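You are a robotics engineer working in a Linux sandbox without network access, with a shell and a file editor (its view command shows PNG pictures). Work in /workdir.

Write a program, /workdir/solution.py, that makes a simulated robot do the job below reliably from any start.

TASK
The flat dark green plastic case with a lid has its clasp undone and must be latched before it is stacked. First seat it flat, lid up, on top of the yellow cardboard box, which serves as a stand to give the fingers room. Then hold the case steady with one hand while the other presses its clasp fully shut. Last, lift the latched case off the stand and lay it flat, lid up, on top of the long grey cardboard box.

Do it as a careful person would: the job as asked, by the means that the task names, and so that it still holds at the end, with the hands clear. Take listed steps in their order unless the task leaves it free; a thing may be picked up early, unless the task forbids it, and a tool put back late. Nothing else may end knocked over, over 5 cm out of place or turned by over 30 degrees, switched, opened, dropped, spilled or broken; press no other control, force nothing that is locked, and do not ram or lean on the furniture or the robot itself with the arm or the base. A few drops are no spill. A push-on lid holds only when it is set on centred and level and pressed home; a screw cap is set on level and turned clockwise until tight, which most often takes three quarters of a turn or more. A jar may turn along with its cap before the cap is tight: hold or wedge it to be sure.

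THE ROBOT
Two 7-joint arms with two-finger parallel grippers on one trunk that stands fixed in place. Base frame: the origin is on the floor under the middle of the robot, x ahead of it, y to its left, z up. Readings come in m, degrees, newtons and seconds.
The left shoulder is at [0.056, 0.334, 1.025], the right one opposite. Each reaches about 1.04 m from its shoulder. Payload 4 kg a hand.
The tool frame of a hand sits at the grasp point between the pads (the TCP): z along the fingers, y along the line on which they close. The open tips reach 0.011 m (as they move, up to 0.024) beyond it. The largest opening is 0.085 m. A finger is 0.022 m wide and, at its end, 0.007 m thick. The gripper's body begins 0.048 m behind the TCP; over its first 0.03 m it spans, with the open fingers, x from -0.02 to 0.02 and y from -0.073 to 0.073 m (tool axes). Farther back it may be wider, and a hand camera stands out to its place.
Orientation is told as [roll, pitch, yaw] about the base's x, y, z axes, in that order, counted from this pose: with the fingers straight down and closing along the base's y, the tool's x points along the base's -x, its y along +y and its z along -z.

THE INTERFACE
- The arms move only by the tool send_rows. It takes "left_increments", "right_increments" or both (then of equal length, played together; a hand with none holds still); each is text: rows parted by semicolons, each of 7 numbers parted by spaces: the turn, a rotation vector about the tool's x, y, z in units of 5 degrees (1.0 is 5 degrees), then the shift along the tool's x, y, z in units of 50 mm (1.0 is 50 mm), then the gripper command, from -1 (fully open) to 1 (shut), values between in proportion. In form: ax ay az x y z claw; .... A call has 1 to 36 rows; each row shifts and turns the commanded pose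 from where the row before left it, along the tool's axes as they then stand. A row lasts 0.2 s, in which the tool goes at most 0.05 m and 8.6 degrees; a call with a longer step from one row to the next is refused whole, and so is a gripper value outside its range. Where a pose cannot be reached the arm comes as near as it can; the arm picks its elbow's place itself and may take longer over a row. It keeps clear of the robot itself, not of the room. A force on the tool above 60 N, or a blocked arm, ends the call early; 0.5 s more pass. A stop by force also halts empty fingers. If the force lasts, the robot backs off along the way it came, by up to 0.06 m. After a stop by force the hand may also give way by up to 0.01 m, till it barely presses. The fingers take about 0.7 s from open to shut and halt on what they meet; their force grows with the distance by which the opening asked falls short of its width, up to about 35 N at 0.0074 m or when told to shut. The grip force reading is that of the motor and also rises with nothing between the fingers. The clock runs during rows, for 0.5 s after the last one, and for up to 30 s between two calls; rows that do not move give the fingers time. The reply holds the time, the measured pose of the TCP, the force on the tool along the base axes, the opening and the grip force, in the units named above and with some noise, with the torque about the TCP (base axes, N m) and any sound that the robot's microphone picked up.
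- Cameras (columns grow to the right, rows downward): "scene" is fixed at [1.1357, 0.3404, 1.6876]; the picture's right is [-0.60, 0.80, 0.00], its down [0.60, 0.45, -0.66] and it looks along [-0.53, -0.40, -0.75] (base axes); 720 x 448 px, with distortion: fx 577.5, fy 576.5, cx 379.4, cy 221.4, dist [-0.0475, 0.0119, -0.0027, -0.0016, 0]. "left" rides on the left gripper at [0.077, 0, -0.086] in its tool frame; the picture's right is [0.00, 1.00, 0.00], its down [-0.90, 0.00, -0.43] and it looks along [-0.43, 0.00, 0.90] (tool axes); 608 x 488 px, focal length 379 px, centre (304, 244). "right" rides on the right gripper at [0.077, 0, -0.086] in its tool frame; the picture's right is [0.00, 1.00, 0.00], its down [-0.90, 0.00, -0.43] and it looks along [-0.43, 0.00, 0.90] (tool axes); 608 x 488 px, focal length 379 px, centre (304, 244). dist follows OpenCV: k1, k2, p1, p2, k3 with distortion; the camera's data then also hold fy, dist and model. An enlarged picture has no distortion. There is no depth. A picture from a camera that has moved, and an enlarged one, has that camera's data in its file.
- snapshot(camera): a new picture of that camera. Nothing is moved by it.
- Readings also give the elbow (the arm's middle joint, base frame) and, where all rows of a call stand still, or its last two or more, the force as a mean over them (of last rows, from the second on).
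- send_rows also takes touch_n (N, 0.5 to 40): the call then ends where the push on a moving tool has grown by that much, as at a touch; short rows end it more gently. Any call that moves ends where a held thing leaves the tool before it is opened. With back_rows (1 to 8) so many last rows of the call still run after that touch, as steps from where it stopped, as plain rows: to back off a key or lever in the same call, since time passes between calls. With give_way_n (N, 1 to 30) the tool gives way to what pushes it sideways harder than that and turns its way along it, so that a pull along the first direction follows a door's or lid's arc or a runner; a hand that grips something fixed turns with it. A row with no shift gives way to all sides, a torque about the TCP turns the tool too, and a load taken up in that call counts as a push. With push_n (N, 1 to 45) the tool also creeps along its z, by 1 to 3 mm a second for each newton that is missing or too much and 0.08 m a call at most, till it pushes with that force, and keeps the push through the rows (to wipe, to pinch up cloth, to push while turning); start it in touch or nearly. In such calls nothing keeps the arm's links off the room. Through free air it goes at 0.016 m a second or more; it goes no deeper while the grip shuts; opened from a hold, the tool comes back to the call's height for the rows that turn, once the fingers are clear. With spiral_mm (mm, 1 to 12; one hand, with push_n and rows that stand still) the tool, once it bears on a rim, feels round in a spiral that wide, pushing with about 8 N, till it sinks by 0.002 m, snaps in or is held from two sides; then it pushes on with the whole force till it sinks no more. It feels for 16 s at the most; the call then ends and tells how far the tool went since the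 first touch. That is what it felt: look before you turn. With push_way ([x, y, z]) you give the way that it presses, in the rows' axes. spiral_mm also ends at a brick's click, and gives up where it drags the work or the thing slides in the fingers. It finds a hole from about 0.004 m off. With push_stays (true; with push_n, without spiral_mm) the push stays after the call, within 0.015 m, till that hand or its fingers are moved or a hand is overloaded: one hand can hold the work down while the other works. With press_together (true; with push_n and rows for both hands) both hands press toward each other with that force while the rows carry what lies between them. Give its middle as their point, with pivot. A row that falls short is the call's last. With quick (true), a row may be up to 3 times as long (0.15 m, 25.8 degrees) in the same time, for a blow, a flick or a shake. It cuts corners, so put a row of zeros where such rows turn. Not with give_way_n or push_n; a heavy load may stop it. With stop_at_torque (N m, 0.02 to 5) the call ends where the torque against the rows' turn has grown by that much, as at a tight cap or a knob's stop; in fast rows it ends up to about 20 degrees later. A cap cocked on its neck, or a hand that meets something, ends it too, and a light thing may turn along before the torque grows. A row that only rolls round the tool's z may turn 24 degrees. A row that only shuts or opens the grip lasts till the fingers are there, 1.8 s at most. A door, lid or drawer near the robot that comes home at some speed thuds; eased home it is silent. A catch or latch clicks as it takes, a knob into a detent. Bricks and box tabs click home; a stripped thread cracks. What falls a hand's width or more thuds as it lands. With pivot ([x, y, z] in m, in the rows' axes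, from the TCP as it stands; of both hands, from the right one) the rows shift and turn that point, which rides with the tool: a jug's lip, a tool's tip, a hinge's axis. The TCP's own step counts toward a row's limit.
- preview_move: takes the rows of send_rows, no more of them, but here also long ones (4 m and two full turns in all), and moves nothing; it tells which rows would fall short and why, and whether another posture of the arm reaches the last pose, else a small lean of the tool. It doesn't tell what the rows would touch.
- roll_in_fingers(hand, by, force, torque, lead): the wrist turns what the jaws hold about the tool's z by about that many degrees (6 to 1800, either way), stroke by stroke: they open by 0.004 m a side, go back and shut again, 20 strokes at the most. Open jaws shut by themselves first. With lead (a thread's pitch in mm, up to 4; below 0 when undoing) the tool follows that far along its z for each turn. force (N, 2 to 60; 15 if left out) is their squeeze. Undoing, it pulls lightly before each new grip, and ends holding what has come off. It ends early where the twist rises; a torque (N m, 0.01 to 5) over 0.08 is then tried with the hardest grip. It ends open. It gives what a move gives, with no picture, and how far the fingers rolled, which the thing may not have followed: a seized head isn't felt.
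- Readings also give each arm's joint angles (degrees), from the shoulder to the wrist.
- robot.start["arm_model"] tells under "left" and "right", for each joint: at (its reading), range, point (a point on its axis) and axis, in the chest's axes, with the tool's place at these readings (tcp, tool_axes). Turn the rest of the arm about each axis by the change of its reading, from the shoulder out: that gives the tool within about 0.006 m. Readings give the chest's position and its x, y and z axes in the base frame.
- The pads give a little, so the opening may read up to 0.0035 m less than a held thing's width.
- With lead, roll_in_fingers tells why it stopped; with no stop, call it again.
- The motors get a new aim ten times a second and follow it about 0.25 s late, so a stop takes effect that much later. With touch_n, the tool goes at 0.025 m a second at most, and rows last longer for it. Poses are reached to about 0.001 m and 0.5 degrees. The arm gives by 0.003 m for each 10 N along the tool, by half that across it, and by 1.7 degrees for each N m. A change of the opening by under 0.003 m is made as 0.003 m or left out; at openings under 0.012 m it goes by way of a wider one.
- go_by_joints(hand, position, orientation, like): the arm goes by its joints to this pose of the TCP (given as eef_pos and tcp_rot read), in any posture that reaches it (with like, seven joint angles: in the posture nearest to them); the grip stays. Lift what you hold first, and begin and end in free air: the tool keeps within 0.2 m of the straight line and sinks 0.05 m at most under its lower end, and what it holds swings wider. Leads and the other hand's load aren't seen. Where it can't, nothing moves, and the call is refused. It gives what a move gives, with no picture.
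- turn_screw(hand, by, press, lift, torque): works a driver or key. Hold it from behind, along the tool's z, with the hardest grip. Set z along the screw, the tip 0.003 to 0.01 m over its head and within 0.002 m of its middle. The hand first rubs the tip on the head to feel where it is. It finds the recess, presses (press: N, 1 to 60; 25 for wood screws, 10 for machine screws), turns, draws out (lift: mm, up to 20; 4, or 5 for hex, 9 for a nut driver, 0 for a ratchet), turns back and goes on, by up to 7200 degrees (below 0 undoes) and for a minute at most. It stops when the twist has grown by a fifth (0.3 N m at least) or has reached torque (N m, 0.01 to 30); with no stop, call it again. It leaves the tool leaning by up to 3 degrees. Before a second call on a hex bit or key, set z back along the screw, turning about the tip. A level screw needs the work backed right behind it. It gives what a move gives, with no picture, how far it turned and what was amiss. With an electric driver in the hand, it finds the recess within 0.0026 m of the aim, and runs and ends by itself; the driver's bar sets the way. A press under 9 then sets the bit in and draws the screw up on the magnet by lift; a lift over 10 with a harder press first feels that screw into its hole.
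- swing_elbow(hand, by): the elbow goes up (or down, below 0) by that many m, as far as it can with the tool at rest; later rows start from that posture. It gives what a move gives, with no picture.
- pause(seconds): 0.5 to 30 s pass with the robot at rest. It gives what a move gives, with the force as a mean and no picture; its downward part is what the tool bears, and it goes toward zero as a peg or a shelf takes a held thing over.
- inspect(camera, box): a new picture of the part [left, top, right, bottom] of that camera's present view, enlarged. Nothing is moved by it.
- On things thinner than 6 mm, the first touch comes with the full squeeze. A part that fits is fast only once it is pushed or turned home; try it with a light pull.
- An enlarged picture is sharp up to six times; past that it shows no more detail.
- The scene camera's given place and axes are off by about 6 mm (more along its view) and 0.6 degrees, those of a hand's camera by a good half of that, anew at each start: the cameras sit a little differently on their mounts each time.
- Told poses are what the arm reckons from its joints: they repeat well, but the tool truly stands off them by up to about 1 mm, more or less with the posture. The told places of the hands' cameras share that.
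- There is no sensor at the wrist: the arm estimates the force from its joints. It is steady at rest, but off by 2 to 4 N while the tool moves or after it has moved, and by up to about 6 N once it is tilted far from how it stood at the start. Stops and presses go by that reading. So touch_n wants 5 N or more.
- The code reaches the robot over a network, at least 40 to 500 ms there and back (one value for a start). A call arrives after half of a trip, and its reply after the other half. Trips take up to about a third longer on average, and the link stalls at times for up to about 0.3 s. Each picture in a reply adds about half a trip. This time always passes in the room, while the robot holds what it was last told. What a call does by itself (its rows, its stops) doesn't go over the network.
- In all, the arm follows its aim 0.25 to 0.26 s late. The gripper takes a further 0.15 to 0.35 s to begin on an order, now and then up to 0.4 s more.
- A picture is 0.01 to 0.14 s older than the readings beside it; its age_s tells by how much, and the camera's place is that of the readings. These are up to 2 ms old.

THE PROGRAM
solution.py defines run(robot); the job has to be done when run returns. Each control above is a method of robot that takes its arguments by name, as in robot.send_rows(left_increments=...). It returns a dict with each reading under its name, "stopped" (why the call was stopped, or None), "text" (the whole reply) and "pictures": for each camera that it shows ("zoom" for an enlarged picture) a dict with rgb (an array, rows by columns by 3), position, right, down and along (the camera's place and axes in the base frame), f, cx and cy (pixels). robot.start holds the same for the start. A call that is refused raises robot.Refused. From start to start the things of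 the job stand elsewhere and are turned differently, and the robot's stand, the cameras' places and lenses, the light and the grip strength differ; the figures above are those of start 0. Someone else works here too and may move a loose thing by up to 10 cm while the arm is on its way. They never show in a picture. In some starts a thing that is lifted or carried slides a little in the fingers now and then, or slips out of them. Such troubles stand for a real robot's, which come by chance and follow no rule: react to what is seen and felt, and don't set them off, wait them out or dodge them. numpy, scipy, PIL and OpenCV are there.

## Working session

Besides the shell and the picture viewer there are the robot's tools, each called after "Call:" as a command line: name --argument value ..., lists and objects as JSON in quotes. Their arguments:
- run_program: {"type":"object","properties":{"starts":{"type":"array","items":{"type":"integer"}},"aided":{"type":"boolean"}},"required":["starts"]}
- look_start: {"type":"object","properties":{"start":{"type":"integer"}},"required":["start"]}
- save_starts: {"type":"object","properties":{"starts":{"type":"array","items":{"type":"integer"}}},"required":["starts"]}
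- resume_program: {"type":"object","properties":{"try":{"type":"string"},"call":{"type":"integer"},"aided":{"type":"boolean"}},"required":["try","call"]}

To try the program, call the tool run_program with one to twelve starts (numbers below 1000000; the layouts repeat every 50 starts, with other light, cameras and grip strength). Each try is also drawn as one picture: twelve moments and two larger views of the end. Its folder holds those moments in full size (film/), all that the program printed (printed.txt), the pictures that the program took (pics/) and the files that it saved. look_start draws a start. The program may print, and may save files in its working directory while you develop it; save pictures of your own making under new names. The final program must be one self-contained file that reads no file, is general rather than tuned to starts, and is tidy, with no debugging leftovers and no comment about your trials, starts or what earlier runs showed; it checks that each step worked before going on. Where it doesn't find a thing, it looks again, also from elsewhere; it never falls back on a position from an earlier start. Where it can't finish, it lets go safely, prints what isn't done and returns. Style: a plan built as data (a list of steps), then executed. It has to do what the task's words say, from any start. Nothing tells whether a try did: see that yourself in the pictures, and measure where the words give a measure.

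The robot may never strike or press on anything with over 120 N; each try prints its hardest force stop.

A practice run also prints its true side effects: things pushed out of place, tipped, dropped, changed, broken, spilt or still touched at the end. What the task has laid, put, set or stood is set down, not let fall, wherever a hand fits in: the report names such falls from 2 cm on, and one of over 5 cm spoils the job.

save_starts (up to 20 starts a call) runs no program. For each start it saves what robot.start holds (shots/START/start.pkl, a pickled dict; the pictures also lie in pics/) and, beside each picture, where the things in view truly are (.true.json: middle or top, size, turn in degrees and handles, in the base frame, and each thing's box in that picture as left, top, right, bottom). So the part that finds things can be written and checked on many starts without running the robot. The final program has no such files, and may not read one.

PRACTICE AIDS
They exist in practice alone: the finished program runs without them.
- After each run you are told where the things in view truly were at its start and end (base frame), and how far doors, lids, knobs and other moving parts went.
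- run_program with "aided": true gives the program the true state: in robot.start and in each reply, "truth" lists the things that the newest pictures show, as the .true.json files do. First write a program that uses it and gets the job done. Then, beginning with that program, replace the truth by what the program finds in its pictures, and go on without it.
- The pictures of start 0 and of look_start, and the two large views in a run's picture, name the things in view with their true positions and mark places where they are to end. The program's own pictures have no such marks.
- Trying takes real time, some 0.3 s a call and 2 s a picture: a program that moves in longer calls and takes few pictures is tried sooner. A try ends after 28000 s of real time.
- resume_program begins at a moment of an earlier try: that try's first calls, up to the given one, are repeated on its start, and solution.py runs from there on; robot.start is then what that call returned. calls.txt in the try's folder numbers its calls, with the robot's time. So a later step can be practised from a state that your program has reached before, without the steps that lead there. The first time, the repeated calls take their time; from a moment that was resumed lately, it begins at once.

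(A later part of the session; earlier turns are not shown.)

```bash
cd /workdir; mkdir -p dev; cat > dev/summ.py <<'E'
import pickle, json, glob, numpy as np
from PIL import Image, ImageDraw
ims=[]
for i in range(30):
    s=pickle.load(open(f'shots/{i}/start.pkl','rb'))
    th={}
    for c in ['scene','left','right']:
        for t in json.load(open(f'shots/{i}/pics/000_{c}.true.json'))['things']: th.setdefault(t['name'],t)
    print('---',i, s['left_eef_pos'], s['right_eef_pos'], s['left_tcp_rot'], s['right_tcp_rot'], s['chest position'], s['pictures']['scene']['position'], s['pictures']['scene']['rgb'].shape, s['pictures']['left']['rgb'].shape, s['pictures']['left']['f'])
    for n in sorted(th):
        t=th[n]
        print('   ',n,{k:v for k,v in t.items() if k not in('name','box','moves','shut_open')})
    ims.append(Image.fromarray(s['pictures']['scene']['rgb']))
for k in range(0,30,6):
    W=Image.new('RGB',(720*2,448*3))
    for j,im in enumerate(ims[k:k+6]):
        im=im.copy(); ImageDraw.Draw(im).text((5,5),str(k+j),fill=(255,255,0))
        W.paste(im,((j%2)*720,(j//2)*448))
    W.save(f'dev/m{k}.png')
E
python3 dev/summ.py
```

```text
--- 0 [0.4485, 0.307, 1.1175] [0.3707, -0.0656, 1.138] [0.0, -0.1, 0.0] [0.0, 0.0, 0.0] [-0.0, -0.0001, 1.025] [1.1357 0.3404 1.6876] (448, 720, 3) (488, 608, 3) 378.7
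    chipboard screw box {'centre': [0.794, -0.027, 0.89], 'size': [0.14, 0.09, 0.06], 'yaw': 16.0, 'tilt': 0, 'foot_top_z': [0.86, 0.92]}
    coach bolt box {'centre': [0.73, 0.235, 0.887], 'size': [0.13, 0.08, 0.055], 'yaw': -90.0, 'tilt': 0, 'foot_top_z': [0.86, 0.915]}
    green case clasp {'centre': [0.705, 0.215, 0.949], 'handles': [[0.698, 0.215, 0.948]], 'axis': [0.0, 1.0, 0.0], 'pivot': [0.716, 0.215, 0.95], 'now': 70.0}
    green case lid {'centre': [0.77, 0.215, 0.95], 'handles': [[0.718, 0.26, 0.95]], 'axis': [0.0, 1.0, 0.0], 'pivot': [0.823, 0.215, 0.945], 'now': -0.0}
    green parts case {'centre': [0.769, 0.215, 0.93], 'size': [0.17, 0.108, 0.03], 'yaw': -90.0, 'tilt': 0, 'foot_top_z': [0.915, 0.945]}
    wire wool box {'centre': [0.821, -0.394, 0.891], 'size': [0.19, 0.085, 0.062], 'yaw': -98.0, 'tilt': 0, 'foot_top_z': [0.86, 0.922]}
--- 1 [0.3926, 0.2393, 1.1687] [0.4417, -0.1295, 1.0932] [0.0, 0.0, 0.0] [0.0, -0.1, 0.0] [0.0001, 0.0001, 1.0249] [0.4183 0.5624 1.601 ] (448, 720, 3) (488, 608, 3) 378.7
    chipboard screw box {'centre': [0.784, -0.122, 0.89], 'size': [0.14, 0.09, 0.06], 'yaw': 89.0, 'tilt': 0, 'foot_top_z': [0.86, 0.92]}
    coach bolt box {'centre': [0.73, 0.235, 0.887], 'size': [0.13, 0.08, 0.055], 'yaw': -90.0, 'tilt': 0, 'foot_top_z': [0.86, 0.915]}
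    green case clasp {'centre': [0.705, 0.215, 0.949], 'handles': [[0.698, 0.215, 0.948]], 'axis': [0.0, 1.0, 0.0], 'pivot': [0.716, 0.215, 0.95], 'now': 70.0}
    green case lid {'centre': [0.77, 0.215, 0.95], 'handles': [[0.718, 0.26, 0.95]], 'axis': [0.0, 1.0, 0.0], 'pivot': [0.823, 0.215, 0.945], 'now': -0.0}
    green parts case {'centre': [0.769, 0.215, 0.93], 'size': [0.17, 0.108, 0.03], 'yaw': -90.0, 'tilt': 0, 'foot_top_z': [0.915, 0.945]}
    wire wool box {'centre': [0.682, -0.495, 0.891], 'size': [0.19, 0.085, 0.062], 'yaw': -80.0, 'tilt': 0, 'foot_top_z': [0.86, 0.922]}
--- 2 [0.409, 0.2105, 1.1552] [0.44, -0.1333, 1.1298] [0.0, 0.0, 0.0] [0.0, 0.0, 0.0] [0.0003, 0.0002, 1.0248] [ 1.1722 -0.229   1.7086] (448, 720, 3) (488, 608, 3) 378.7
    chipboard screw box {'centre': [0.696, -0.075, 0.89], 'size': [0.14, 0.09, 0.06], 'yaw': -129.0, 'tilt': 0, 'foot_top_z': [0.86, 0.92]}
    coach bolt box {'centre': [0.68, 0.185, 0.887], 'size': [0.13, 0.08, 0.055], 'yaw': -90.0, 'tilt': 0, 'foot_top_z': [0.86, 0.915]}
    green case clasp {'centre': [0.655, 0.165, 0.949], 'handles': [[0.648, 0.165, 0.948]], 'axis': [0.0, 1.0, 0.0], 'pivot': [0.666, 0.165, 0.95], 'now': 70.0}
    green case lid {'centre': [0.72, 0.165, 0.95], 'handles': [[0.668, 0.21, 0.95]], 'axis': [0.0, 1.0, 0.0], 'pivot': [0.773, 0.165, 0.945], 'now': -0.0}
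    green parts case {'centre': [0.719, 0.165, 0.93], 'size': [0.17, 0.108, 0.03], 'yaw': -90.0, 'tilt': 0, 'foot_top_z': [0.915, 0.945]}
    wire wool box {'centre': [0.709, -0.409, 0.891], 'size': [0.19, 0.085, 0.062], 'yaw': -115.0, 'tilt': 0, 'foot_top_z': [0.86, 0.922]}
--- 3 [0.4083, 0.211, 1.0944] [0.3615, -0.1025, 1.1829] [0.0, 0.1, 0.0] [0.0, 0.0, 0.0] [0.0001, 0.0, 1.0248] [ 1.0669 -0.7149  2.0037] (448, 720, 3) (488, 608, 3) 378.7
    chipboard screw box {'centre': [0.709, -0.112, 0.89], 'size': [0.14, 0.09, 0.06], 'yaw': 151.0, 'tilt': 0, 'foot_top_z': [0.86, 0.92]}
    coach bolt box {'centre': [0.68, 0.235, 0.887], 'size': [0.13, 0.08, 0.055], 'yaw': -90.0, 'tilt': 0, 'foot_top_z': [0.86, 0.915]}
    green case clasp {'centre': [0.655, 0.215, 0.949], 'handles': [[0.648, 0.215, 0.948]], 'axis': [0.0, 1.0, 0.0], 'pivot': [0.666, 0.215, 0.95], 'now': 70.0}
    green case lid {'centre': [0.72, 0.215, 0.95], 'handles': [[0.668, 0.26, 0.95]], 'axis': [0.0, 1.0, 0.0], 'pivot': [0.773, 0.215, 0.945], 'now': -0.0}
    green parts case {'centre': [0.719, 0.215, 0.93], 'size': [0.17, 0.108, 0.03], 'yaw': -90.0, 'tilt': 0, 'foot_top_z': [0.915, 0.945]}
    wire wool box {'centre': [0.699, -0.393, 0.891], 'size': [0.19, 0.085, 0.062], 'yaw': 18.0, 'tilt': 0, 'foot_top_z': [0.86, 0.922]}
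--- 4 [0.4166, 0.1949, 1.119] [0.4511, -0.0888, 1.105] [0.0, 0.0, 0.0] [0.1, -0.1, 0.0] [-0.0001, -0.0001, 1.0247] [1.2104 0.2308 1.6201] (448, 720, 3) (488, 608, 3) 378.7
    chipboard screw box {'centre': [0.648, -0.138, 0.89], 'size': [0.14, 0.09, 0.06], 'yaw': -155.0, 'tilt': 0, 'foot_top_z': [0.86, 0.92]}
    coach bolt box {'centre': [0.68, 0.235, 0.887], 'size': [0.13, 0.08, 0.055], 'yaw': -90.0, 'tilt': 0, 'foot_top_z': [0.86, 0.915]}
    green case clasp {'centre': [0.655, 0.215, 0.949], 'handles': [[0.648, 0.215, 0.948]], 'axis': [0.0, 1.0, 0.0], 'pivot': [0.666, 0.215, 0.95], 'now': 70.0}
    green case lid {'centre': [0.72, 0.215, 0.95], 'handles': [[0.668, 0.26, 0.95]], 'axis': [0.0, 1.0, 0.0], 'pivot': [0.773, 0.215, 0.945], 'now': -0.0}
    green parts case {'centre': [0.719, 0.215, 0.93], 'size': [0.17, 0.108, 0.03], 'yaw': -90.0, 'tilt': 0, 'foot_top_z': [0.915, 0.945]}
    wire wool box {'centre': [0.712, -0.373, 0.891], 'size': [0.19, 0.085, 0.062], 'yaw': -132.0, 'tilt': 0, 'foot_top_z': [0.86, 0.922]}
--- 5 [0.3853, 0.2503, 1.1672] [0.4449, -0.1167, 1.1026] [0.0, 0.1, -0.1] [0.0, 0.0, -0.1] [0.0, 0.0, 1.0248] [0.7931 0.561  1.6626] (448, 720, 3) (488, 608, 3) 378.7
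    chipboard screw box {'centre': [0.709, -0.058, 0.89], 'size': [0.14, 0.09, 0.06], 'yaw': 4.0, 'tilt': 0, 'foot_top_z': [0.86, 0.92]}
    coach bolt box {'centre': [0.68, 0.285, 0.887], 'size': [0.13, 0.08, 0.055], 'yaw': -90.0, 'tilt': 0, 'foot_top_z': [0.86, 0.915]}
    green case clasp {'centre': [0.655, 0.265, 0.949], 'handles': [[0.648, 0.265, 0.948]], 'axis': [0.0, 1.0, 0.0], 'pivot': [0.666, 0.265, 0.95], 'now': 70.0}
    green case lid {'centre': [0.72, 0.265, 0.95], 'handles': [[0.668, 0.31, 0.95]], 'axis': [0.0, 1.0, 0.0], 'pivot': [0.773, 0.265, 0.945], 'now': -0.0}
    green parts case {'centre': [0.719, 0.265, 0.93], 'size': [0.17, 0.108, 0.03], 'yaw': -90.0, 'tilt': 0, 'foot_top_z': [0.915, 0.945]}
    wire wool box {'centre': [0.7, -0.212, 0.891], 'size': [0.19, 0.085, 0.062], 'yaw': 0.0, 'tilt': 0, 'foot_top_z': [0.86, 0.922]}
--- 6 [0.3961, 0.2334, 1.1834] [0.4581, -0.0427, 1.1487] [0.0, 0.0, 0.0] [0.0, 0.0, -0.1] [-0.0001, 0.0001, 1.0247] [1.1544 0.2994 1.6316] (448, 720, 3) (488, 608, 3) 378.7
    chipboard screw box {'centre': [0.681, -0.03, 0.89], 'size': [0.14, 0.09, 0.06], 'yaw': -112.0, 'tilt': 0, 'foot_top_z': [0.86, 0.92]}
    coach bolt box {'centre': [0.68, 0.285, 0.887], 'size': [0.13, 0.08, 0.055], 'yaw': -90.0, 'tilt': 0, 'foot_top_z': [0.86, 0.915]}
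    green case clasp {'centre': [0.655, 0.265, 0.949], 'handles': [[0.648, 0.265, 0.948]], 'axis': [0.0, 1.0, 0.0], 'pivot': [0.666, 0.265, 0.95], 'now': 70.0}
    green case lid {'centre': [0.72, 0.265, 0.95], 'handles': [[0.668, 0.31, 0.95]], 'axis': [0.0, 1.0, 0.0], 'pivot': [0.773, 0.265, 0.945], 'now': -0.0}
    green parts case {'centre': [0.719, 0.265, 0.93], 'size': [0.17, 0.108, 0.03], 'yaw': -90.0, 'tilt': 0, 'foot_top_z': [0.915, 0.945]}
    wire wool box {'centre': [0.668, -0.349, 0.891], 'size': [0.19, 0.085, 0.062], 'yaw': -56.0, 'tilt': 0, 'foot_top_z': [0.86, 0.922]}
--- 7 [0.3362, 0.1681, 1.1817] [0.4323, -0.1554, 1.1305] [0.0, 0.0, 0.0] [-0.1, 0.1, 0.0] [0.0, -0.0001, 1.0247] [ 1.1035 -0.4124  1.5951] (448, 720, 3) (488, 608, 3) 378.7
    chipboard screw box {'centre': [0.719, 0.029, 0.89], 'size': [0.14, 0.09, 0.06], 'yaw': 151.0, 'tilt': 0, 'foot_top_z': [0.86, 0.92]}
    green case clasp {'centre': [0.705, 0.215, 0.949], 'handles': [[0.698, 0.215, 0.948]], 'axis': [0.0, 1.0, 0.0], 'pivot': [0.716, 0.215, 0.95], 'now': 70.0}
    green parts case {'centre': [0.769, 0.215, 0.93], 'size': [0.17, 0.108, 0.03], 'yaw': -90.0, 'tilt': 0, 'foot_top_z': [0.915, 0.945]}
    wire wool box {'centre': [0.704, -0.254, 0.891], 'size': [0.19, 0.085, 0.062], 'yaw': 136.0, 'tilt': 0, 'foot_top_z': [0.86, 0.922]}
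--- 8 [0.4551, 0.2968, 1.0822] [0.4537, -0.0779, 1.0846] [-0.1, 0.0, 0.0] [0.0, -0.1, -0.1] [-0.0001, -0.0003, 1.0249] [1.0244 0.6197 1.9089] (448, 720, 3) (488, 608, 3) 378.7
    big nut {'centre': [0.6, 0.53, 0.864], 'size': [0.019, 0.016, 0.008], 'yaw': -50.0, 'tilt': 0, 'foot_top_z': [0.86, 0.868]}
    chipboard screw box {'centre': [0.665, -0.077, 0.89], 'size': [0.14, 0.09, 0.06], 'yaw': 149.0, 'tilt': 0, 'foot_top_z': [0.86, 0.92]}
    coach bolt box {'centre': [0.63, 0.235, 0.887], 'size': [0.13, 0.08, 0.055], 'yaw': -90.0, 'tilt': 0, 'foot_top_z': [0.86, 0.915]}
    green case clasp {'centre': [0.605, 0.215, 0.949], 'handles': [[0.598, 0.215, 0.948]], 'axis': [0.0, 1.0, 0.0], 'pivot': [0.616, 0.215, 0.95], 'now': 70.0}
    green case lid {'centre': [0.67, 0.215, 0.95], 'handles': [[0.618, 0.26, 0.95]], 'axis': [0.0, 1.0, 0.0], 'pivot': [0.723, 0.215, 0.945], 'now': -0.0}
    green parts case {'centre': [0.669, 0.215, 0.93], 'size': [0.17, 0.108, 0.03], 'yaw': -90.0, 'tilt': 0, 'foot_top_z': [0.915, 0.945]}
    hammer {'centre': [0.848, -0.04, 0.876], 'size': [0.31, 0.106, 0.031], 'yaw': -93.0, 'tilt': 0, 'foot_top_z': [0.86, 0.891], 'handles': [[0.852, 0.03, 0.873]]}
    long bolt {'centre': [0.642, 0.581, 0.865], 'size': [0.045, 0.015, 0.013], 'yaw': 20.0, 'tilt': 3, 'foot_top_z': [0.858, 0.873]}
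    wire brush {'centre': [0.806, 0.32, 0.88], 'size': [0.266, 0.03, 0.04], 'yaw': -88.0, 'tilt': 0, 'foot_top_z': [0.86, 0.9], 'handles': [[0.803, 0.396, 0.893]]}
    wire wool box {'centre': [0.664, -0.271, 0.891], 'size': [0.19, 0.085, 0.062], 'yaw': -96.0, 'tilt': 0, 'foot_top_z': [0.86, 0.922]}
--- 9 [0.4045, 0.2188, 1.099] [0.443, -0.1207, 1.0855] [0.0, 0.0, 0.0] [0.1, 0.1, -0.1] [0.0002, -0.0002, 1.025] [0.9676 0.5525 1.5172] (448, 720, 3) (488, 608, 3) 378.7
    chipboard screw box {'centre': [0.693, -0.059, 0.89], 'size': [0.14, 0.09, 0.06], 'yaw': 101.0, 'tilt': 0, 'foot_top_z': [0.86, 0.92]}
    coach bolt box {'centre': [0.68, 0.235, 0.887], 'size': [0.13, 0.08, 0.055], 'yaw': -90.0, 'tilt': 0, 'foot_top_z': [0.86, 0.915]}
    green case clasp {'centre': [0.655, 0.215, 0.949], 'handles': [[0.648, 0.215, 0.948]], 'axis': [0.0, 1.0, 0.0], 'pivot': [0.666, 0.215, 0.95], 'now': 70.0}
    green case lid {'centre': [0.72, 0.215, 0.95], 'handles': [[0.668, 0.26, 0.95]], 'axis': [0.0, 1.0, 0.0], 'pivot': [0.773, 0.215, 0.945], 'now': -0.0}
    green parts case {'centre': [0.719, 0.215, 0.93], 'size': [0.17, 0.108, 0.03], 'yaw': -90.0, 'tilt': 0, 'foot_top_z': [0.915, 0.945]}
    wire wool box {'centre': [0.71, -0.322, 0.891], 'size': [0.19, 0.085, 0.062], 'yaw': -100.0, 'tilt': 0, 'foot_top_z': [0.86, 0.922]}
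--- 10 [0.4007, 0.2257, 1.0965] [0.434, -0.153, 1.0845] [0.0, 0.0, 0.0] [0.0, 0.0, 0.0] [0.0, 0.0002, 1.0246] [0.8138 0.4007 1.7811] (448, 720, 3) (488, 608, 3) 378.7
    chipboard screw box {'centre': [0.695, -0.082, 0.89], 'size': [0.14, 0.09, 0.06], 'yaw': 40.0, 'tilt': 0, 'foot_top_z': [0.86, 0.92]}
    coach bolt box {'centre': [0.73, 0.235, 0.887], 'size': [0.13, 0.08, 0.055], 'yaw': -90.0, 'tilt': 0, 'foot_top_z': [0.86, 0.915]}
    green case clasp {'centre': [0.705, 0.215, 0.949], 'handles': [[0.698, 0.215, 0.948]], 'axis': [0.0, 1.0, 0.0], 'pivot': [0.716, 0.215, 0.95], 'now': 70.0}
    green case lid {'centre': [0.77, 0.215, 0.95], 'handles': [[0.718, 0.26, 0.95]], 'axis': [0.0, 1.0, 0.0], 'pivot': [0.823, 0.215, 0.945], 'now': -0.0}
    green parts case {'centre': [0.769, 0.215, 0.93], 'size': [0.17, 0.108, 0.03], 'yaw': -90.0, 'tilt': 0, 'foot_top_z': [0.915, 0.945]}
    wire wool box {'centre': [0.73, -0.413, 0.891], 'size': [0.19, 0.085, 0.062], 'yaw': 32.0, 'tilt': 0, 'foot_top_z': [0.86, 0.922]}
--- 11 [0.4099, 0.2075, 1.1404] [0.4437, -0.1214, 1.0613] [0.0, 0.0, -0.1] [0.1, -0.1, 0.1] [-0.0002, 0.0001, 1.0248] [0.9849 0.513  1.5451] (448, 720, 3) (488, 608, 3) 378.7
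    chipboard screw box {'centre': [0.708, -0.083, 0.89], 'size': [0.14, 0.09, 0.06], 'yaw': -88.0, 'tilt': 0, 'foot_top_z': [0.86, 0.92]}
    coach bolt box {'centre': [0.68, 0.235, 0.887], 'size': [0.13, 0.08, 0.055], 'yaw': -90.0, 'tilt': 0, 'foot_top_z': [0.86, 0.915]}
    green case clasp {'centre': [0.655, 0.215, 0.949], 'handles': [[0.648, 0.215, 0.948]], 'axis': [0.0, 1.0, 0.0], 'pivot': [0.666, 0.215, 0.95], 'now': 70.0}
    green case lid {'centre': [0.72, 0.215, 0.95], 'handles': [[0.668, 0.26, 0.95]], 'axis': [0.0, 1.0, 0.0], 'pivot': [0.773, 0.215, 0.945], 'now': -0.0}
    green parts case {'centre': [0.719, 0.215, 0.93], 'size': [0.17, 0.108, 0.03], 'yaw': -90.0, 'tilt': 0, 'foot_top_z': [0.915, 0.945]}
    wire wool box {'centre': [0.673, -0.347, 0.891], 'size': [0.19, 0.085, 0.062], 'yaw': 118.0, 'tilt': 0, 'foot_top_z': [0.86, 0.922]}
--- 12 [0.4016, 0.2229, 1.1079] [0.4404, -0.1329, 1.1168] [0.0, 0.1, 0.2] [0.0, 0.0, 0.0] [-0.0, 0.0, 1.0248] [0.9748 0.1584 1.7681] (448, 720, 3) (488, 608, 3) 378.7
    big nut {'centre': [0.6, 0.53, 0.864], 'size': [0.019, 0.016, 0.008], 'yaw': -50.0, 'tilt': 0, 'foot_top_z': [0.86, 0.868]}
    chipboard screw box {'centre': [0.59, -0.08, 0.89], 'size': [0.14, 0.09, 0.06], 'yaw': -73.0, 'tilt': 0, 'foot_top_z': [0.86, 0.92]}
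    coach bolt box {'centre': [0.63, 0.235, 0.887], 'size': [0.13, 0.08, 0.055], 'yaw': -90.0, 'tilt': 0, 'foot_top_z': [0.86, 0.915]}
    green case clasp {'centre': [0.605, 0.215, 0.949], 'handles': [[0.598, 0.215, 0.948]], 'axis': [0.0, 1.0, 0.0], 'pivot': [0.616, 0.215, 0.95], 'now': 70.0}
    green case lid {'centre': [0.67, 0.215, 0.95], 'handles': [[0.618, 0.26, 0.95]], 'axis': [0.0, 1.0, 0.0], 'pivot': [0.723, 0.215, 0.945], 'now': -0.0}
    green parts case {'centre': [0.669, 0.215, 0.93], 'size': [0.17, 0.108, 0.03], 'yaw': -90.0, 'tilt': 0, 'foot_top_z': [0.915, 0.945]}
    wire wool box {'centre': [0.639, -0.415, 0.891], 'size': [0.19, 0.085, 0.062], 'yaw': -89.0, 'tilt': 0, 'foot_top_z': [0.86, 0.922]}
--- 13 [0.5032, 0.3738, 1.0825] [0.4548, -0.0663, 1.0618] [0.0, 0.0, 0.0] [0.0, 0.0, 0.0] [-0.0, -0.0, 1.0247] [1.1335 0.0996 1.7556] (448, 720, 3) (488, 608, 3) 378.7
    big nut {'centre': [0.65, 0.58, 0.864], 'size': [0.019, 0.016, 0.008], 'yaw': -50.0, 'tilt': 0, 'foot_top_z': [0.86, 0.868]}
    chipboard screw box {'centre': [0.725, -0.036, 0.89], 'size': [0.14, 0.09, 0.06], 'yaw': -78.0, 'tilt': 0, 'foot_top_z': [0.86, 0.92]}
    coach bolt box {'centre': [0.68, 0.285, 0.887], 'size': [0.13, 0.08, 0.055], 'yaw': -90.0, 'tilt': 0, 'foot_top_z': [0.86, 0.915]}
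    green case clasp {'centre': [0.655, 0.265, 0.949], 'handles': [[0.648, 0.265, 0.948]], 'axis': [0.0, 1.0, 0.0], 'pivot': [0.666, 0.265, 0.95], 'now': 70.0}
    green case lid {'centre': [0.72, 0.265, 0.95], 'handles': [[0.668, 0.31, 0.95]], 'axis': [0.0, 1.0, 0.0], 'pivot': [0.773, 0.265, 0.945], 'now': -0.0}
    green parts case {'centre': [0.719, 0.265, 0.93], 'size': [0.17, 0.108, 0.03], 'yaw': -90.0, 'tilt': 0, 'foot_top_z': [0.915, 0.945]}
    long bolt {'centre': [0.692, 0.631, 0.865], 'size': [0.045, 0.015, 0.013], 'yaw': 20.0, 'tilt': 3, 'foot_top_z': [0.858, 0.873]}
< truncated lines 103-110 >
...2] [0.0, 0.0, -0.1] [-0.0, -0.0, 1.0249] [0.8147 0.5322 1.6962] (448, 720, 3) (488, 608, 3) 378.7
    chipboard screw box {'centre': [0.751, 0.042, 0.89], 'size': [0.14, 0.09, 0.06], 'yaw': 93.0, 'tilt': 0, 'foot_top_z': [0.86, 0.92]}
    green case clasp {'centre': [0.705, 0.265, 0.949], 'handles': [[0.698, 0.265, 0.948]], 'axis': [0.0, 1.0, 0.0], 'pivot': [0.716, 0.265, 0.95], 'now': 70.0}
    green parts case {'centre': [0.769, 0.265, 0.93], 'size': [0.17, 0.108, 0.03], 'yaw': -90.0, 'tilt': 0, 'foot_top_z': [0.915, 0.945]}
    wire wool box {'centre': [0.724, -0.169, 0.891], 'size': [0.19, 0.085, 0.062], 'yaw': -19.0, 'tilt': 0, 'foot_top_z': [0.86, 0.922]}
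--- 16 [0.3775, 0.2632, 1.1899] [0.3701, -0.0662, 1.1445] [-0.1, -0.1, 0.1] [-0.1, 0.1, 0.0] [-0.0, -0.0002, 1.0247] [ 0.7322 -0.5335  1.7358] (448, 720, 3) (488, 608, 3) 378.7
    chipboard screw box {'centre': [0.629, -0.119, 0.89], 'size': [0.14, 0.09, 0.06], 'yaw': -17.0, 'tilt': 0, 'foot_top_z': [0.86, 0.92]}
    coach bolt box {'centre': [0.63, 0.235, 0.887], 'size': [0.13, 0.08, 0.055], 'yaw': -90.0, 'tilt': 0, 'foot_top_z': [0.86, 0.915]}
    green case clasp {'centre': [0.605, 0.215, 0.949], 'handles': [[0.598, 0.215, 0.948]], 'axis': [0.0, 1.0, 0.0], 'pivot': [0.616, 0.215, 0.95], 'now': 70.0}
    green case lid {'centre': [0.67, 0.215, 0.95], 'handles': [[0.618, 0.26, 0.95]], 'axis': [0.0, 1.0, 0.0], 'pivot': [0.723, 0.215, 0.945], 'now': -0.0}
    green parts case {'centre': [0.669, 0.215, 0.93], 'size': [0.17, 0.108, 0.03], 'yaw': -90.0, 'tilt': 0, 'foot_top_z': [0.915, 0.945]}
    wire wool box {'centre': [0.641, -0.345, 0.891], 'size': [0.19, 0.085, 0.062], 'yaw': 172.0, 'tilt': 0, 'foot_top_z': [0.86, 0.922]}
--- 17 [0.363, 0.2823, 1.1748] [0.3716, -0.0588, 1.174] [0.0, 0.0, 0.0] [0.0, 0.0, 0.0] [-0.0, 0.0001, 1.025] [1.0502 0.4763 1.5873] (448, 720, 3) (488, 608, 3) 378.7
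    chipboard screw box {'centre': [0.805, 0.053, 0.89], 'size': [0.14, 0.09, 0.06], 'yaw': -73.0, 'tilt': 0, 'foot_top_z': [0.86, 0.92]}
    green case clasp {'centre': [0.705, 0.265, 0.949], 'handles': [[0.698, 0.265, 0.948]], 'axis': [0.0, 1.0, 0.0], 'pivot': [0.716, 0.265, 0.95], 'now': 70.0}
    green parts case {'centre': [0.769, 0.265, 0.93], 'size': [0.17, 0.108, 0.03], 'yaw': -90.0, 'tilt': 0, 'foot_top_z': [0.915, 0.945]}
    wire wool box {'centre': [0.711, -0.199, 0.891], 'size': [0.19, 0.085, 0.062], 'yaw': 109.0, 'tilt': 0, 'foot_top_z': [0.86, 0.922]}
--- 18 [0.3912, 0.2418, 1.1271] [0.4495, -0.0975, 1.1266] [0.0, -0.1, 0.0] [0.1, 0.0, 0.0] [-0.0002, -0.0001, 1.0248] [0.6589 0.5852 1.6277] (448, 720, 3) (488, 608, 3) 378.7
    chipboard screw box {'centre': [0.711, -0.031, 0.89], 'size': [0.14, 0.09, 0.06], 'yaw': -125.0, 'tilt': 0, 'foot_top_z': [0.86, 0.92]}
    coach bolt box {'centre': [0.68, 0.235, 0.887], 'size': [0.13, 0.08, 0.055], 'yaw': -90.0, 'tilt': 0, 'foot_top_z': [0.86, 0.915]}
    green case clasp {'centre': [0.655, 0.215, 0.949], 'handles': [[0.648, 0.215, 0.948]], 'axis': [0.0, 1.0, 0.0], 'pivot': [0.666, 0.215, 0.95], 'now': 70.0}
    green case lid {'centre': [0.72, 0.215, 0.95], 'handles': [[0.668, 0.26, 0.95]], 'axis': [0.0, 1.0, 0.0], 'pivot': [0.773, 0.215, 0.945], 'now': -0.0}
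    green parts case {'centre': [0.719, 0.215, 0.93], 'size': [0.17, 0.108, 0.03], 'yaw': -90.0, 'tilt': 0, 'foot_top_z': [0.915, 0.945]}
    wire wool box {'centre': [0.725, -0.38, 0.891], 'size': [0.19, 0.085, 0.062], 'yaw': -103.0, 'tilt': 0, 'foot_top_z': [0.86, 0.922]}
--- 19 [0.4623, 0.287, 1.1] [0.3688, -0.0752, 1.1417] [0.0, 0.0, 0.1] [0.0, 0.0, 0.0] [-0.0, 0.0001, 1.0248] [1.0849 0.2397 1.679 ] (448, 720, 3) (488, 608, 3) 378.7
    chipboard screw box {'centre': [0.754, 0.001, 0.89], 'size': [0.14, 0.09, 0.06], 'yaw': 104.0, 'tilt': 0, 'foot_top_z': [0.86, 0.92]}
    coach bolt box {'centre': [0.73, 0.235, 0.887], 'size': [0.13, 0.08, 0.055], 'yaw': -90.0, 'tilt': 0, 'foot_top_z': [0.86, 0.915]}
    green case clasp {'centre': [0.705, 0.215, 0.949], 'handles': [[0.698, 0.215, 0.948]], 'axis': [0.0, 1.0, 0.0], 'pivot': [0.716, 0.215, 0.95], 'now': 70.0}
    green case lid {'centre': [0.77, 0.215, 0.95], 'handles': [[0.718, 0.26, 0.95]], 'axis': [0.0, 1.0, 0.0], 'pivot': [0.823, 0.215, 0.945], 'now': -0.0}
    green parts case {'centre': [0.769, 0.215, 0.93], 'size': [0.17, 0.108, 0.03], 'yaw': -90.0, 'tilt': 0, 'foot_top_z': [0.915, 0.945]}
    wire wool box {'centre': [0.782, -0.254, 0.891], 'size': [0.19, 0.085, 0.062], 'yaw': 91.0, 'tilt': 0, 'foot_top_z': [0.86, 0.922]}
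--- 20 [0.3865, 0.2493, 1.1559] [0.3746, -0.0306, 1.061] [0.0, 0.0, 0.0] [0.0, 0.1, 0.0] [-0.0001, 0.0, 1.0247] [ 0.7974 -0.5043  1.6576] (448, 720, 3) (488, 608, 3) 378.7
    chipboard screw box {'centre': [0.608, 0.016, 0.89], 'size': [0.14, 0.09, 0.06], 'yaw': -90.0, 'tilt': 0, 'foot_top_z': [0.86, 0.92]}
    coach bolt box {'centre': [0.63, 0.285, 0.887], 'size': [0.13, 0.08, 0.055], 'yaw': -90.0, 'tilt': 0, 'foot_top_z': [0.86, 0.915]}
    green case clasp {'centre': [0.605, 0.265, 0.949], 'handles': [[0.598, 0.265, 0.948]], 'axis': [0.0, 1.0, 0.0], 'pivot': [0.616, 0.265, 0.95], 'now': 70.0}
    green case lid {'centre': [0.67, 0.265, 0.95], 'handles': [[0.618, 0.31, 0.95]], 'axis': [0.0, 1.0, 0.0], 'pivot': [0.723, 0.265, 0.945], 'now': -0.0}
    green parts case {'centre': [0.669, 0.265, 0.93], 'size': [0.17, 0.108, 0.03], 'yaw': -90.0, 'tilt': 0, 'foot_top_z': [0.915, 0.945]}
    wire wool box {'centre': [0.598, -0.292, 0.891], 'size': [0.19, 0.085, 0.062], 'yaw': -177.0, 'tilt': 0, 'foot_top_z': [0.86, 0.922]}
--- 21 [0.3286, 0.1825, 1.1886] [0.4328, -0.156, 1.1303] [0.0, 0.0, 0.0] [0.0, 0.0, 0.0] [-0.0001, -0.0001, 1.0247] [1.003  0.5372 1.5071] (448, 720, 3) (488, 608, 3) 378.7
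    chipboard screw box {'centre': [0.692, -0.055, 0.89], 'size': [0.14, 0.09, 0.06], 'yaw': 145.0, 'tilt': 0, 'foot_top_z': [0.86, 0.92]}
    green case clasp {'centre': [0.655, 0.165, 0.949], 'handles': [[0.648, 0.165, 0.948]], 'axis': [0.0, 1.0, 0.0], 'pivot': [0.666, 0.165, 0.95], 'now': 70.0}
    green parts case {'centre': [0.719, 0.165, 0.93], 'size': [0.17, 0.108, 0.03], 'yaw': -90.0, 'tilt': 0, 'foot_top_z': [0.915, 0.945]}
    wire wool box {'centre': [0.78, -0.537, 0.891], 'size': [0.19, 0.085, 0.062], 'yaw': -92.0, 'tilt': 0, 'foot_top_z': [0.86, 0.922]}
--- 22 [0.395, 0.2364, 1.1363] [0.3673, -0.0827, 1.1483] [0.0, 0.0, 0.1] [0.0, 0.0, -0.1] [0.0, -0.0, 1.0249] [0.8535 0.545  1.6009] (448, 720, 3) (488, 608, 3) 378.7
    chipboard screw box {'centre': [0.658, -0.083, 0.89], 'size': [0.14, 0.09, 0.06], 'yaw': 172.0, 'tilt': 0, 'foot_top_z': [0.86, 0.92]}
    coach bolt box {'centre': [0.68, 0.235, 0.887], 'size': [0.13, 0.08, 0.055], 'yaw': -90.0, 'tilt': 0, 'foot_top_z': [0.86, 0.915]}
    green case clasp {'centre': [0.655, 0.215, 0.949], 'handles': [[0.648, 0.215, 0.948]], 'axis': [0.0, 1.0, 0.0], 'pivot': [0.666, 0.215, 0.95], 'now': 70.0}
    green case lid {'centre': [0.72, 0.215, 0.95], 'handles': [[0.668, 0.26, 0.95]], 'axis': [0.0, 1.0, 0.0], 'pivot': [0.773, 0.215, 0.945], 'now': -0.0}
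    green parts case {'centre': [0.719, 0.215, 0.93], 'size': [0.17, 0.108, 0.03], 'yaw': -90.0, 'tilt': 0, 'foot_top_z': [0.915, 0.945]}
    wire wool box {'centre': [0.676, -0.387, 0.891], 'size': [0.19, 0.085, 0.062], 'yaw': -64.0, 'tilt': 0, 'foot_top_z': [0.86, 0.922]}
--- 23 [0.4417, 0.3164, 1.091] [0.36, -0.11, 1.1497] [0.0, 0.0, 0.0] [0.0, 0.0, -0.1] [-0.0001, -0.0002, 1.0247] [0.6526 0.6385 1.6176] (448, 720, 3) (488, 608, 3) 378.7
    chipboard screw box {'centre': [0.734, -0.121, 0.89], 'size': [0.14, 0.09, 0.06], 'yaw': 17.0, 'tilt': 0, 'foot_top_z': [0.86, 0.92]}
    coach bolt box {'centre': [0.73, 0.235, 0.887], 'size': [0.13, 0.08, 0.055], 'yaw': -90.0, 'tilt': 0, 'foot_top_z': [0.86, 0.915]}
    green case clasp {'centre': [0.705, 0.215, 0.949], 'handles': [[0.698, 0.215, 0.948]], 'axis': [0.0, 1.0, 0.0], 'pivot': [0.716, 0.215, 0.95], 'now': 70.0}
    green case lid {'centre': [0.77, 0.215, 0.95], 'handles': [[0.718, 0.26, 0.95]], 'axis': [0.0, 1.0, 0.0], 'pivot': [0.823, 0.215, 0.945], 'now': -0.0}
    green parts case {'centre': [0.769, 0.215, 0.93], 'size': [0.17, 0.108, 0.03], 'yaw': -90.0, 'tilt': 0, 'foot_top_z': [0.915, 0.945]}
    wire wool box {'centre': [0.753, -0.276, 0.891], 'size': [0.19, 0.085, 0.062], 'yaw': 177.0, 'tilt': 0, 'foot_top_z': [0.86, 0.922]}
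--- 24 [0.3798, 0.259, 1.1847] [0.4498, -0.0961, 1.1086] [0.0, 0.0, -0.1] [0.0, 0.0, -0.1] [0.0001, 0.0, 1.0247] [1.1251 0.2675 1.6204] (448, 720, 3) (488, 608, 3) 378.7
    chipboard screw box {'centre': [0.75, -0.1, 0.89], 'size': [0.14, 0.09, 0.06], 'yaw': 175.0, 'tilt': 0, 'foot_top_z': [0.86, 0.92]}
    coach bolt box {'centre': [0.68, 0.235, 0.887], 'size': [0.13, 0.08, 0.055], 'yaw': -90.0, 'tilt': 0, 'foot_top_z': [0.86, 0.915]}
    green case clasp {'centre': [0.655, 0.215, 0.949], 'handles': [[0.648, 0.215, 0.948]], 'axis': [0.0, 1.0, 0.0], 'pivot': [0.666, 0.215, 0.95], 'now': 70.0}
    green case lid {'centre': [0.72, 0.215, 0.95], 'handles': [[0.668, 0.26, 0.95]], 'axis': [0.0, 1.0, 0.0], 'pivot': [0.773, 0.215, 0.945], 'now': -0.0}
    green parts case {'centre': [0.719, 0.215, 0.93], 'size': [0.17, 0.108, 0.03], 'yaw': -90.0, 'tilt': 0, 'foot_top_z': [0.915, 0.945]}
    wire wool box {'centre': [0.662, -0.304, 0.891], 'size': [0.19, 0.085, 0.062], 'yaw': 6.0, 'tilt': 0, 'foot_top_z': [0.86, 0.922]}
--- 25 [0.4215, 0.3429, 1.1379] [0.4443, -0.1188, 1.1331] [0.0, -0.1, 0.0] [0.0, 0.0, 0.0] [0.0001, -0.0002, 1.0248] [ 1.163  -0.3884  1.6964] (448, 720, 3) (488, 608, 3) 378.7
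    big nut {'centre': [0.65, 0.58, 0.864], 'size': [0.019, 0.016, 0.008], 'yaw': -50.0, 'tilt': 0, 'foot_top_z': [0.86, 0.868]}
    chipboard screw box {'centre': [0.685, -0.035, 0.89], 'size': [0.14, 0.09, 0.06], 'yaw': -91.0, 'tilt': 0, 'foot_top_z': [0.86, 0.92]}
    coach bolt box {'centre': [0.68, 0.285, 0.887], 'size': [0.13, 0.08, 0.055], 'yaw': -90.0, 'tilt': 0, 'foot_top_z': [0.86, 0.915]}
    green case clasp {'centre': [0.655, 0.265, 0.949], 'handles': [[0.648, 0.265, 0.948]], 'axis': [0.0, 1.0, 0.0], 'pivot': [0.666, 0.265, 0.95], 'now': 70.0}
    green case lid {'centre': [0.72, 0.265, 0.95], 'handles': [[0.668, 0.31, 0.95]], 'axis': [0.0, 1.0, 0.0], 'pivot': [0.773, 0.265, 0.945], 'now': -0.0}
    green parts case {'centre': [0.719, 0.265, 0.93], 'size': [0.17, 0.108, 0.03], 'yaw': -90.0, 'tilt': 0, 'foot_top_z': [0.915, 0.945]}
    wire wool box {'centre': [0.689, -0.405, 0.891], 'size': [0.19, 0.085, 0.062], 'yaw': -62.0, 'tilt': 0, 'foot_top_z': [0.86, 0.922]}
--- 26 [0.3873, 0.2469, 1.1696] [0.3628, -0.0992, 1.1729] [0.0, 0.0, -0.2] [0.1, -0.1, 0.1] [-0.0001, 0.0001, 1.0247] [ 1.111  -0.3279  1.5946] (448, 720, 3) (488, 608, 3) 378.7
    big nut {'centre': [0.6, 0.48, 0.864], 'size': [0.019, 0.016, 0.008], 'yaw': -50.0, 'tilt': 0, 'foot_top_z': [0.86, 0.868]}
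    chipboard screw box {'centre': [0.646, -0.075, 0.89], 'size': [0.14, 0.09, 0.06], 'yaw': 180.0, 'tilt': 0, 'foot_top_z': [0.86, 0.92]}
    coach bolt box {'centre': [0.63, 0.185, 0.887], 'size': [0.13, 0.08, 0.055], 'yaw': -90.0, 'tilt': 0, 'foot_top_z': [0.86, 0.915]}
    green case clasp {'centre': [0.605, 0.165, 0.949], 'handles': [[0.598, 0.165, 0.948]], 'axis': [0.0, 1.0, 0.0], 'pivot': [0.616, 0.165, 0.95], 'now': 70.0}
    green case lid {'centre': [0.67, 0.165, 0.95], 'handles': [[0.618, 0.21, 0.95]], 'axis': [0.0, 1.0, 0.0], 'pivot': [0.723, 0.165, 0.945], 'now': -0.0}
    green parts case {'centre': [0.669, 0.165, 0.93], 'size': [0.17, 0.108, 0.03], 'yaw': -90.0, 'tilt': 0, 'foot_top_z': [0.915, 0.945]}
    wire wool box {'centre': [0.663, -0.265, 0.891], 'size': [0.19, 0.085, 0.062], 'yaw': -49.0, 'tilt': 0, 'foot_top_z': [0.86, 0.922]}
--- 27 [0.4003, 0.2263, 1.139] [0.4378, -0.1399, 1.085] [0.0, 0.0, 0.0] [0.0, 0.1, 0.0] [0.0001, -0.0001, 1.0249] [1.096  0.2006 1.6967] (448, 720, 3) (488, 608, 3) 378.7
    chipboard screw box {'centre': [0.734, -0.185, 0.89], 'size': [0.14, 0.09, 0.06], 'yaw': -174.0, 'tilt': 0, 'foot_top_z': [0.86, 0.92]}
    coach bolt box {'centre': [0.68, 0.185, 0.887], 'size': [0.13, 0.08, 0.055], 'yaw': -90.0, 'tilt': 0, 'foot_top_z': [0.86, 0.915]}
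    green case clasp {'centre': [0.655, 0.165, 0.949], 'handles': [[0.648, 0.165, 0.948]], 'axis': [0.0, 1.0, 0.0], 'pivot': [0.666, 0.165, 0.95], 'now': 70.0}
    green case lid {'centre': [0.72, 0.165, 0.95], 'handles': [[0.668, 0.21, 0.95]], 'axis': [0.0, 1.0, 0.0], 'pivot': [0.773, 0.165, 0.945], 'now': -0.0}
    green parts case {'centre': [0.719, 0.165, 0.93], 'size': [0.17, 0.108, 0.03], 'yaw': -90.0, 'tilt': 0, 'foot_top_z': [0.915, 0.945]}
    wire wool box {'centre': [0.677, -0.493, 0.891], 'size': [0.19, 0.085, 0.062], 'yaw': -10.0, 'tilt': 0, 'foot_top_z': [0.86, 0.922]}
--- 28 [0.478, 0.3602, 1.0928] [0.4461, -0.1114, 1.1293] [0.0, 0.1, -0.1] [0.0, 0.0, 0.0] [0.0001, 0.0001, 1.0247] [0.9789 0.6204 1.5655] (448, 720, 3) (488, 608, 3) 378.7
    chipboard screw box {'centre': [0.751, -0.015, 0.89], 'size': [0.14, 0.09, 0.06], 'yaw': 127.0, 'tilt': 0, 'foot_top_z': [0.86, 0.92]}
    coach bolt box {'centre': [0.73, 0.285, 0.887], 'size': [0.13, 0.08, 0.055], 'yaw': -90.0, 'tilt': 0, 'foot_top_z': [0.86, 0.915]}
    green case clasp {'centre': [0.705, 0.265, 0.949], 'handles': [[0.698, 0.265, 0.948]], 'axis': [0.0, 1.0, 0.0], 'pivot': [0.716, 0.265, 0.95], 'now': 70.0}
    green case lid {'centre': [0.77, 0.265, 0.95], 'handles': [[0.718, 0.31, 0.95]], 'axis': [0.0, 1.0, 0.0], 'pivot': [0.823, 0.265, 0.945], 'now': -0.0}
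    green parts case {'centre': [0.769, 0.265, 0.93], 'size': [0.17, 0.108, 0.03], 'yaw': -90.0, 'tilt': 0, 'foot_top_z': [0.915, 0.945]}
    wire wool box {'centre': [0.751, -0.325, 0.891], 'size': [0.19, 0.085, 0.062], 'yaw': -46.0, 'tilt': 0, 'foot_top_z': [0.86, 0.922]}
--- 29 [0.4449, 0.3128, 1.1158] [0.3579, -0.1151, 1.1494] [0.0, 0.0, 0.0] [0.0, 0.0, 0.0] [0.0001, -0.0, 1.0249] [0.799  0.4929 1.6601] (448, 720, 3) (488, 608, 3) 378.7
    chipboard screw box {'centre': [0.731, -0.014, 0.89], 'size': [0.14, 0.09, 0.06], 'yaw': 178.0, 'tilt': 0, 'foot_top_z': [0.86, 0.92]}
    coach bolt box {'centre': [0.68, 0.235, 0.887], 'size': [0.13, 0.08, 0.055], 'yaw': -90.0, 'tilt': 0, 'foot_top_z': [0.86, 0.915]}
    green case clasp {'centre': [0.655, 0.215, 0.949], 'handles': [[0.648, 0.215, 0.948]], 'axis': [0.0, 1.0, 0.0], 'pivot': [0.666, 0.215, 0.95], 'now': 70.0}
    green case lid {'centre': [0.72, 0.215, 0.95], 'handles': [[0.668, 0.26, 0.95]], 'axis': [0.0, 1.0, 0.0], 'pivot': [0.773, 0.215, 0.945], 'now': -0.0}
    green parts case {'centre': [0.719, 0.215, 0.93], 'size': [0.17, 0.108, 0.03], 'yaw': -90.0, 'tilt': 0, 'foot_top_z': [0.915, 0.945]}
    long bolt {'centre': [0.692, 0.581, 0.865], 'size': [0.045, 0.015, 0.013], 'yaw': 20.0, 'tilt': 3, 'foot_top_z': [0.858, 0.873]}
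    wire wool box {'centre': [0.661, -0.281, 0.891], 'size': [0.19, 0.085, 0.062], 'yaw': -110.0, 'tilt': 0, 'foot_top_z': [0.86, 0.922]}
```

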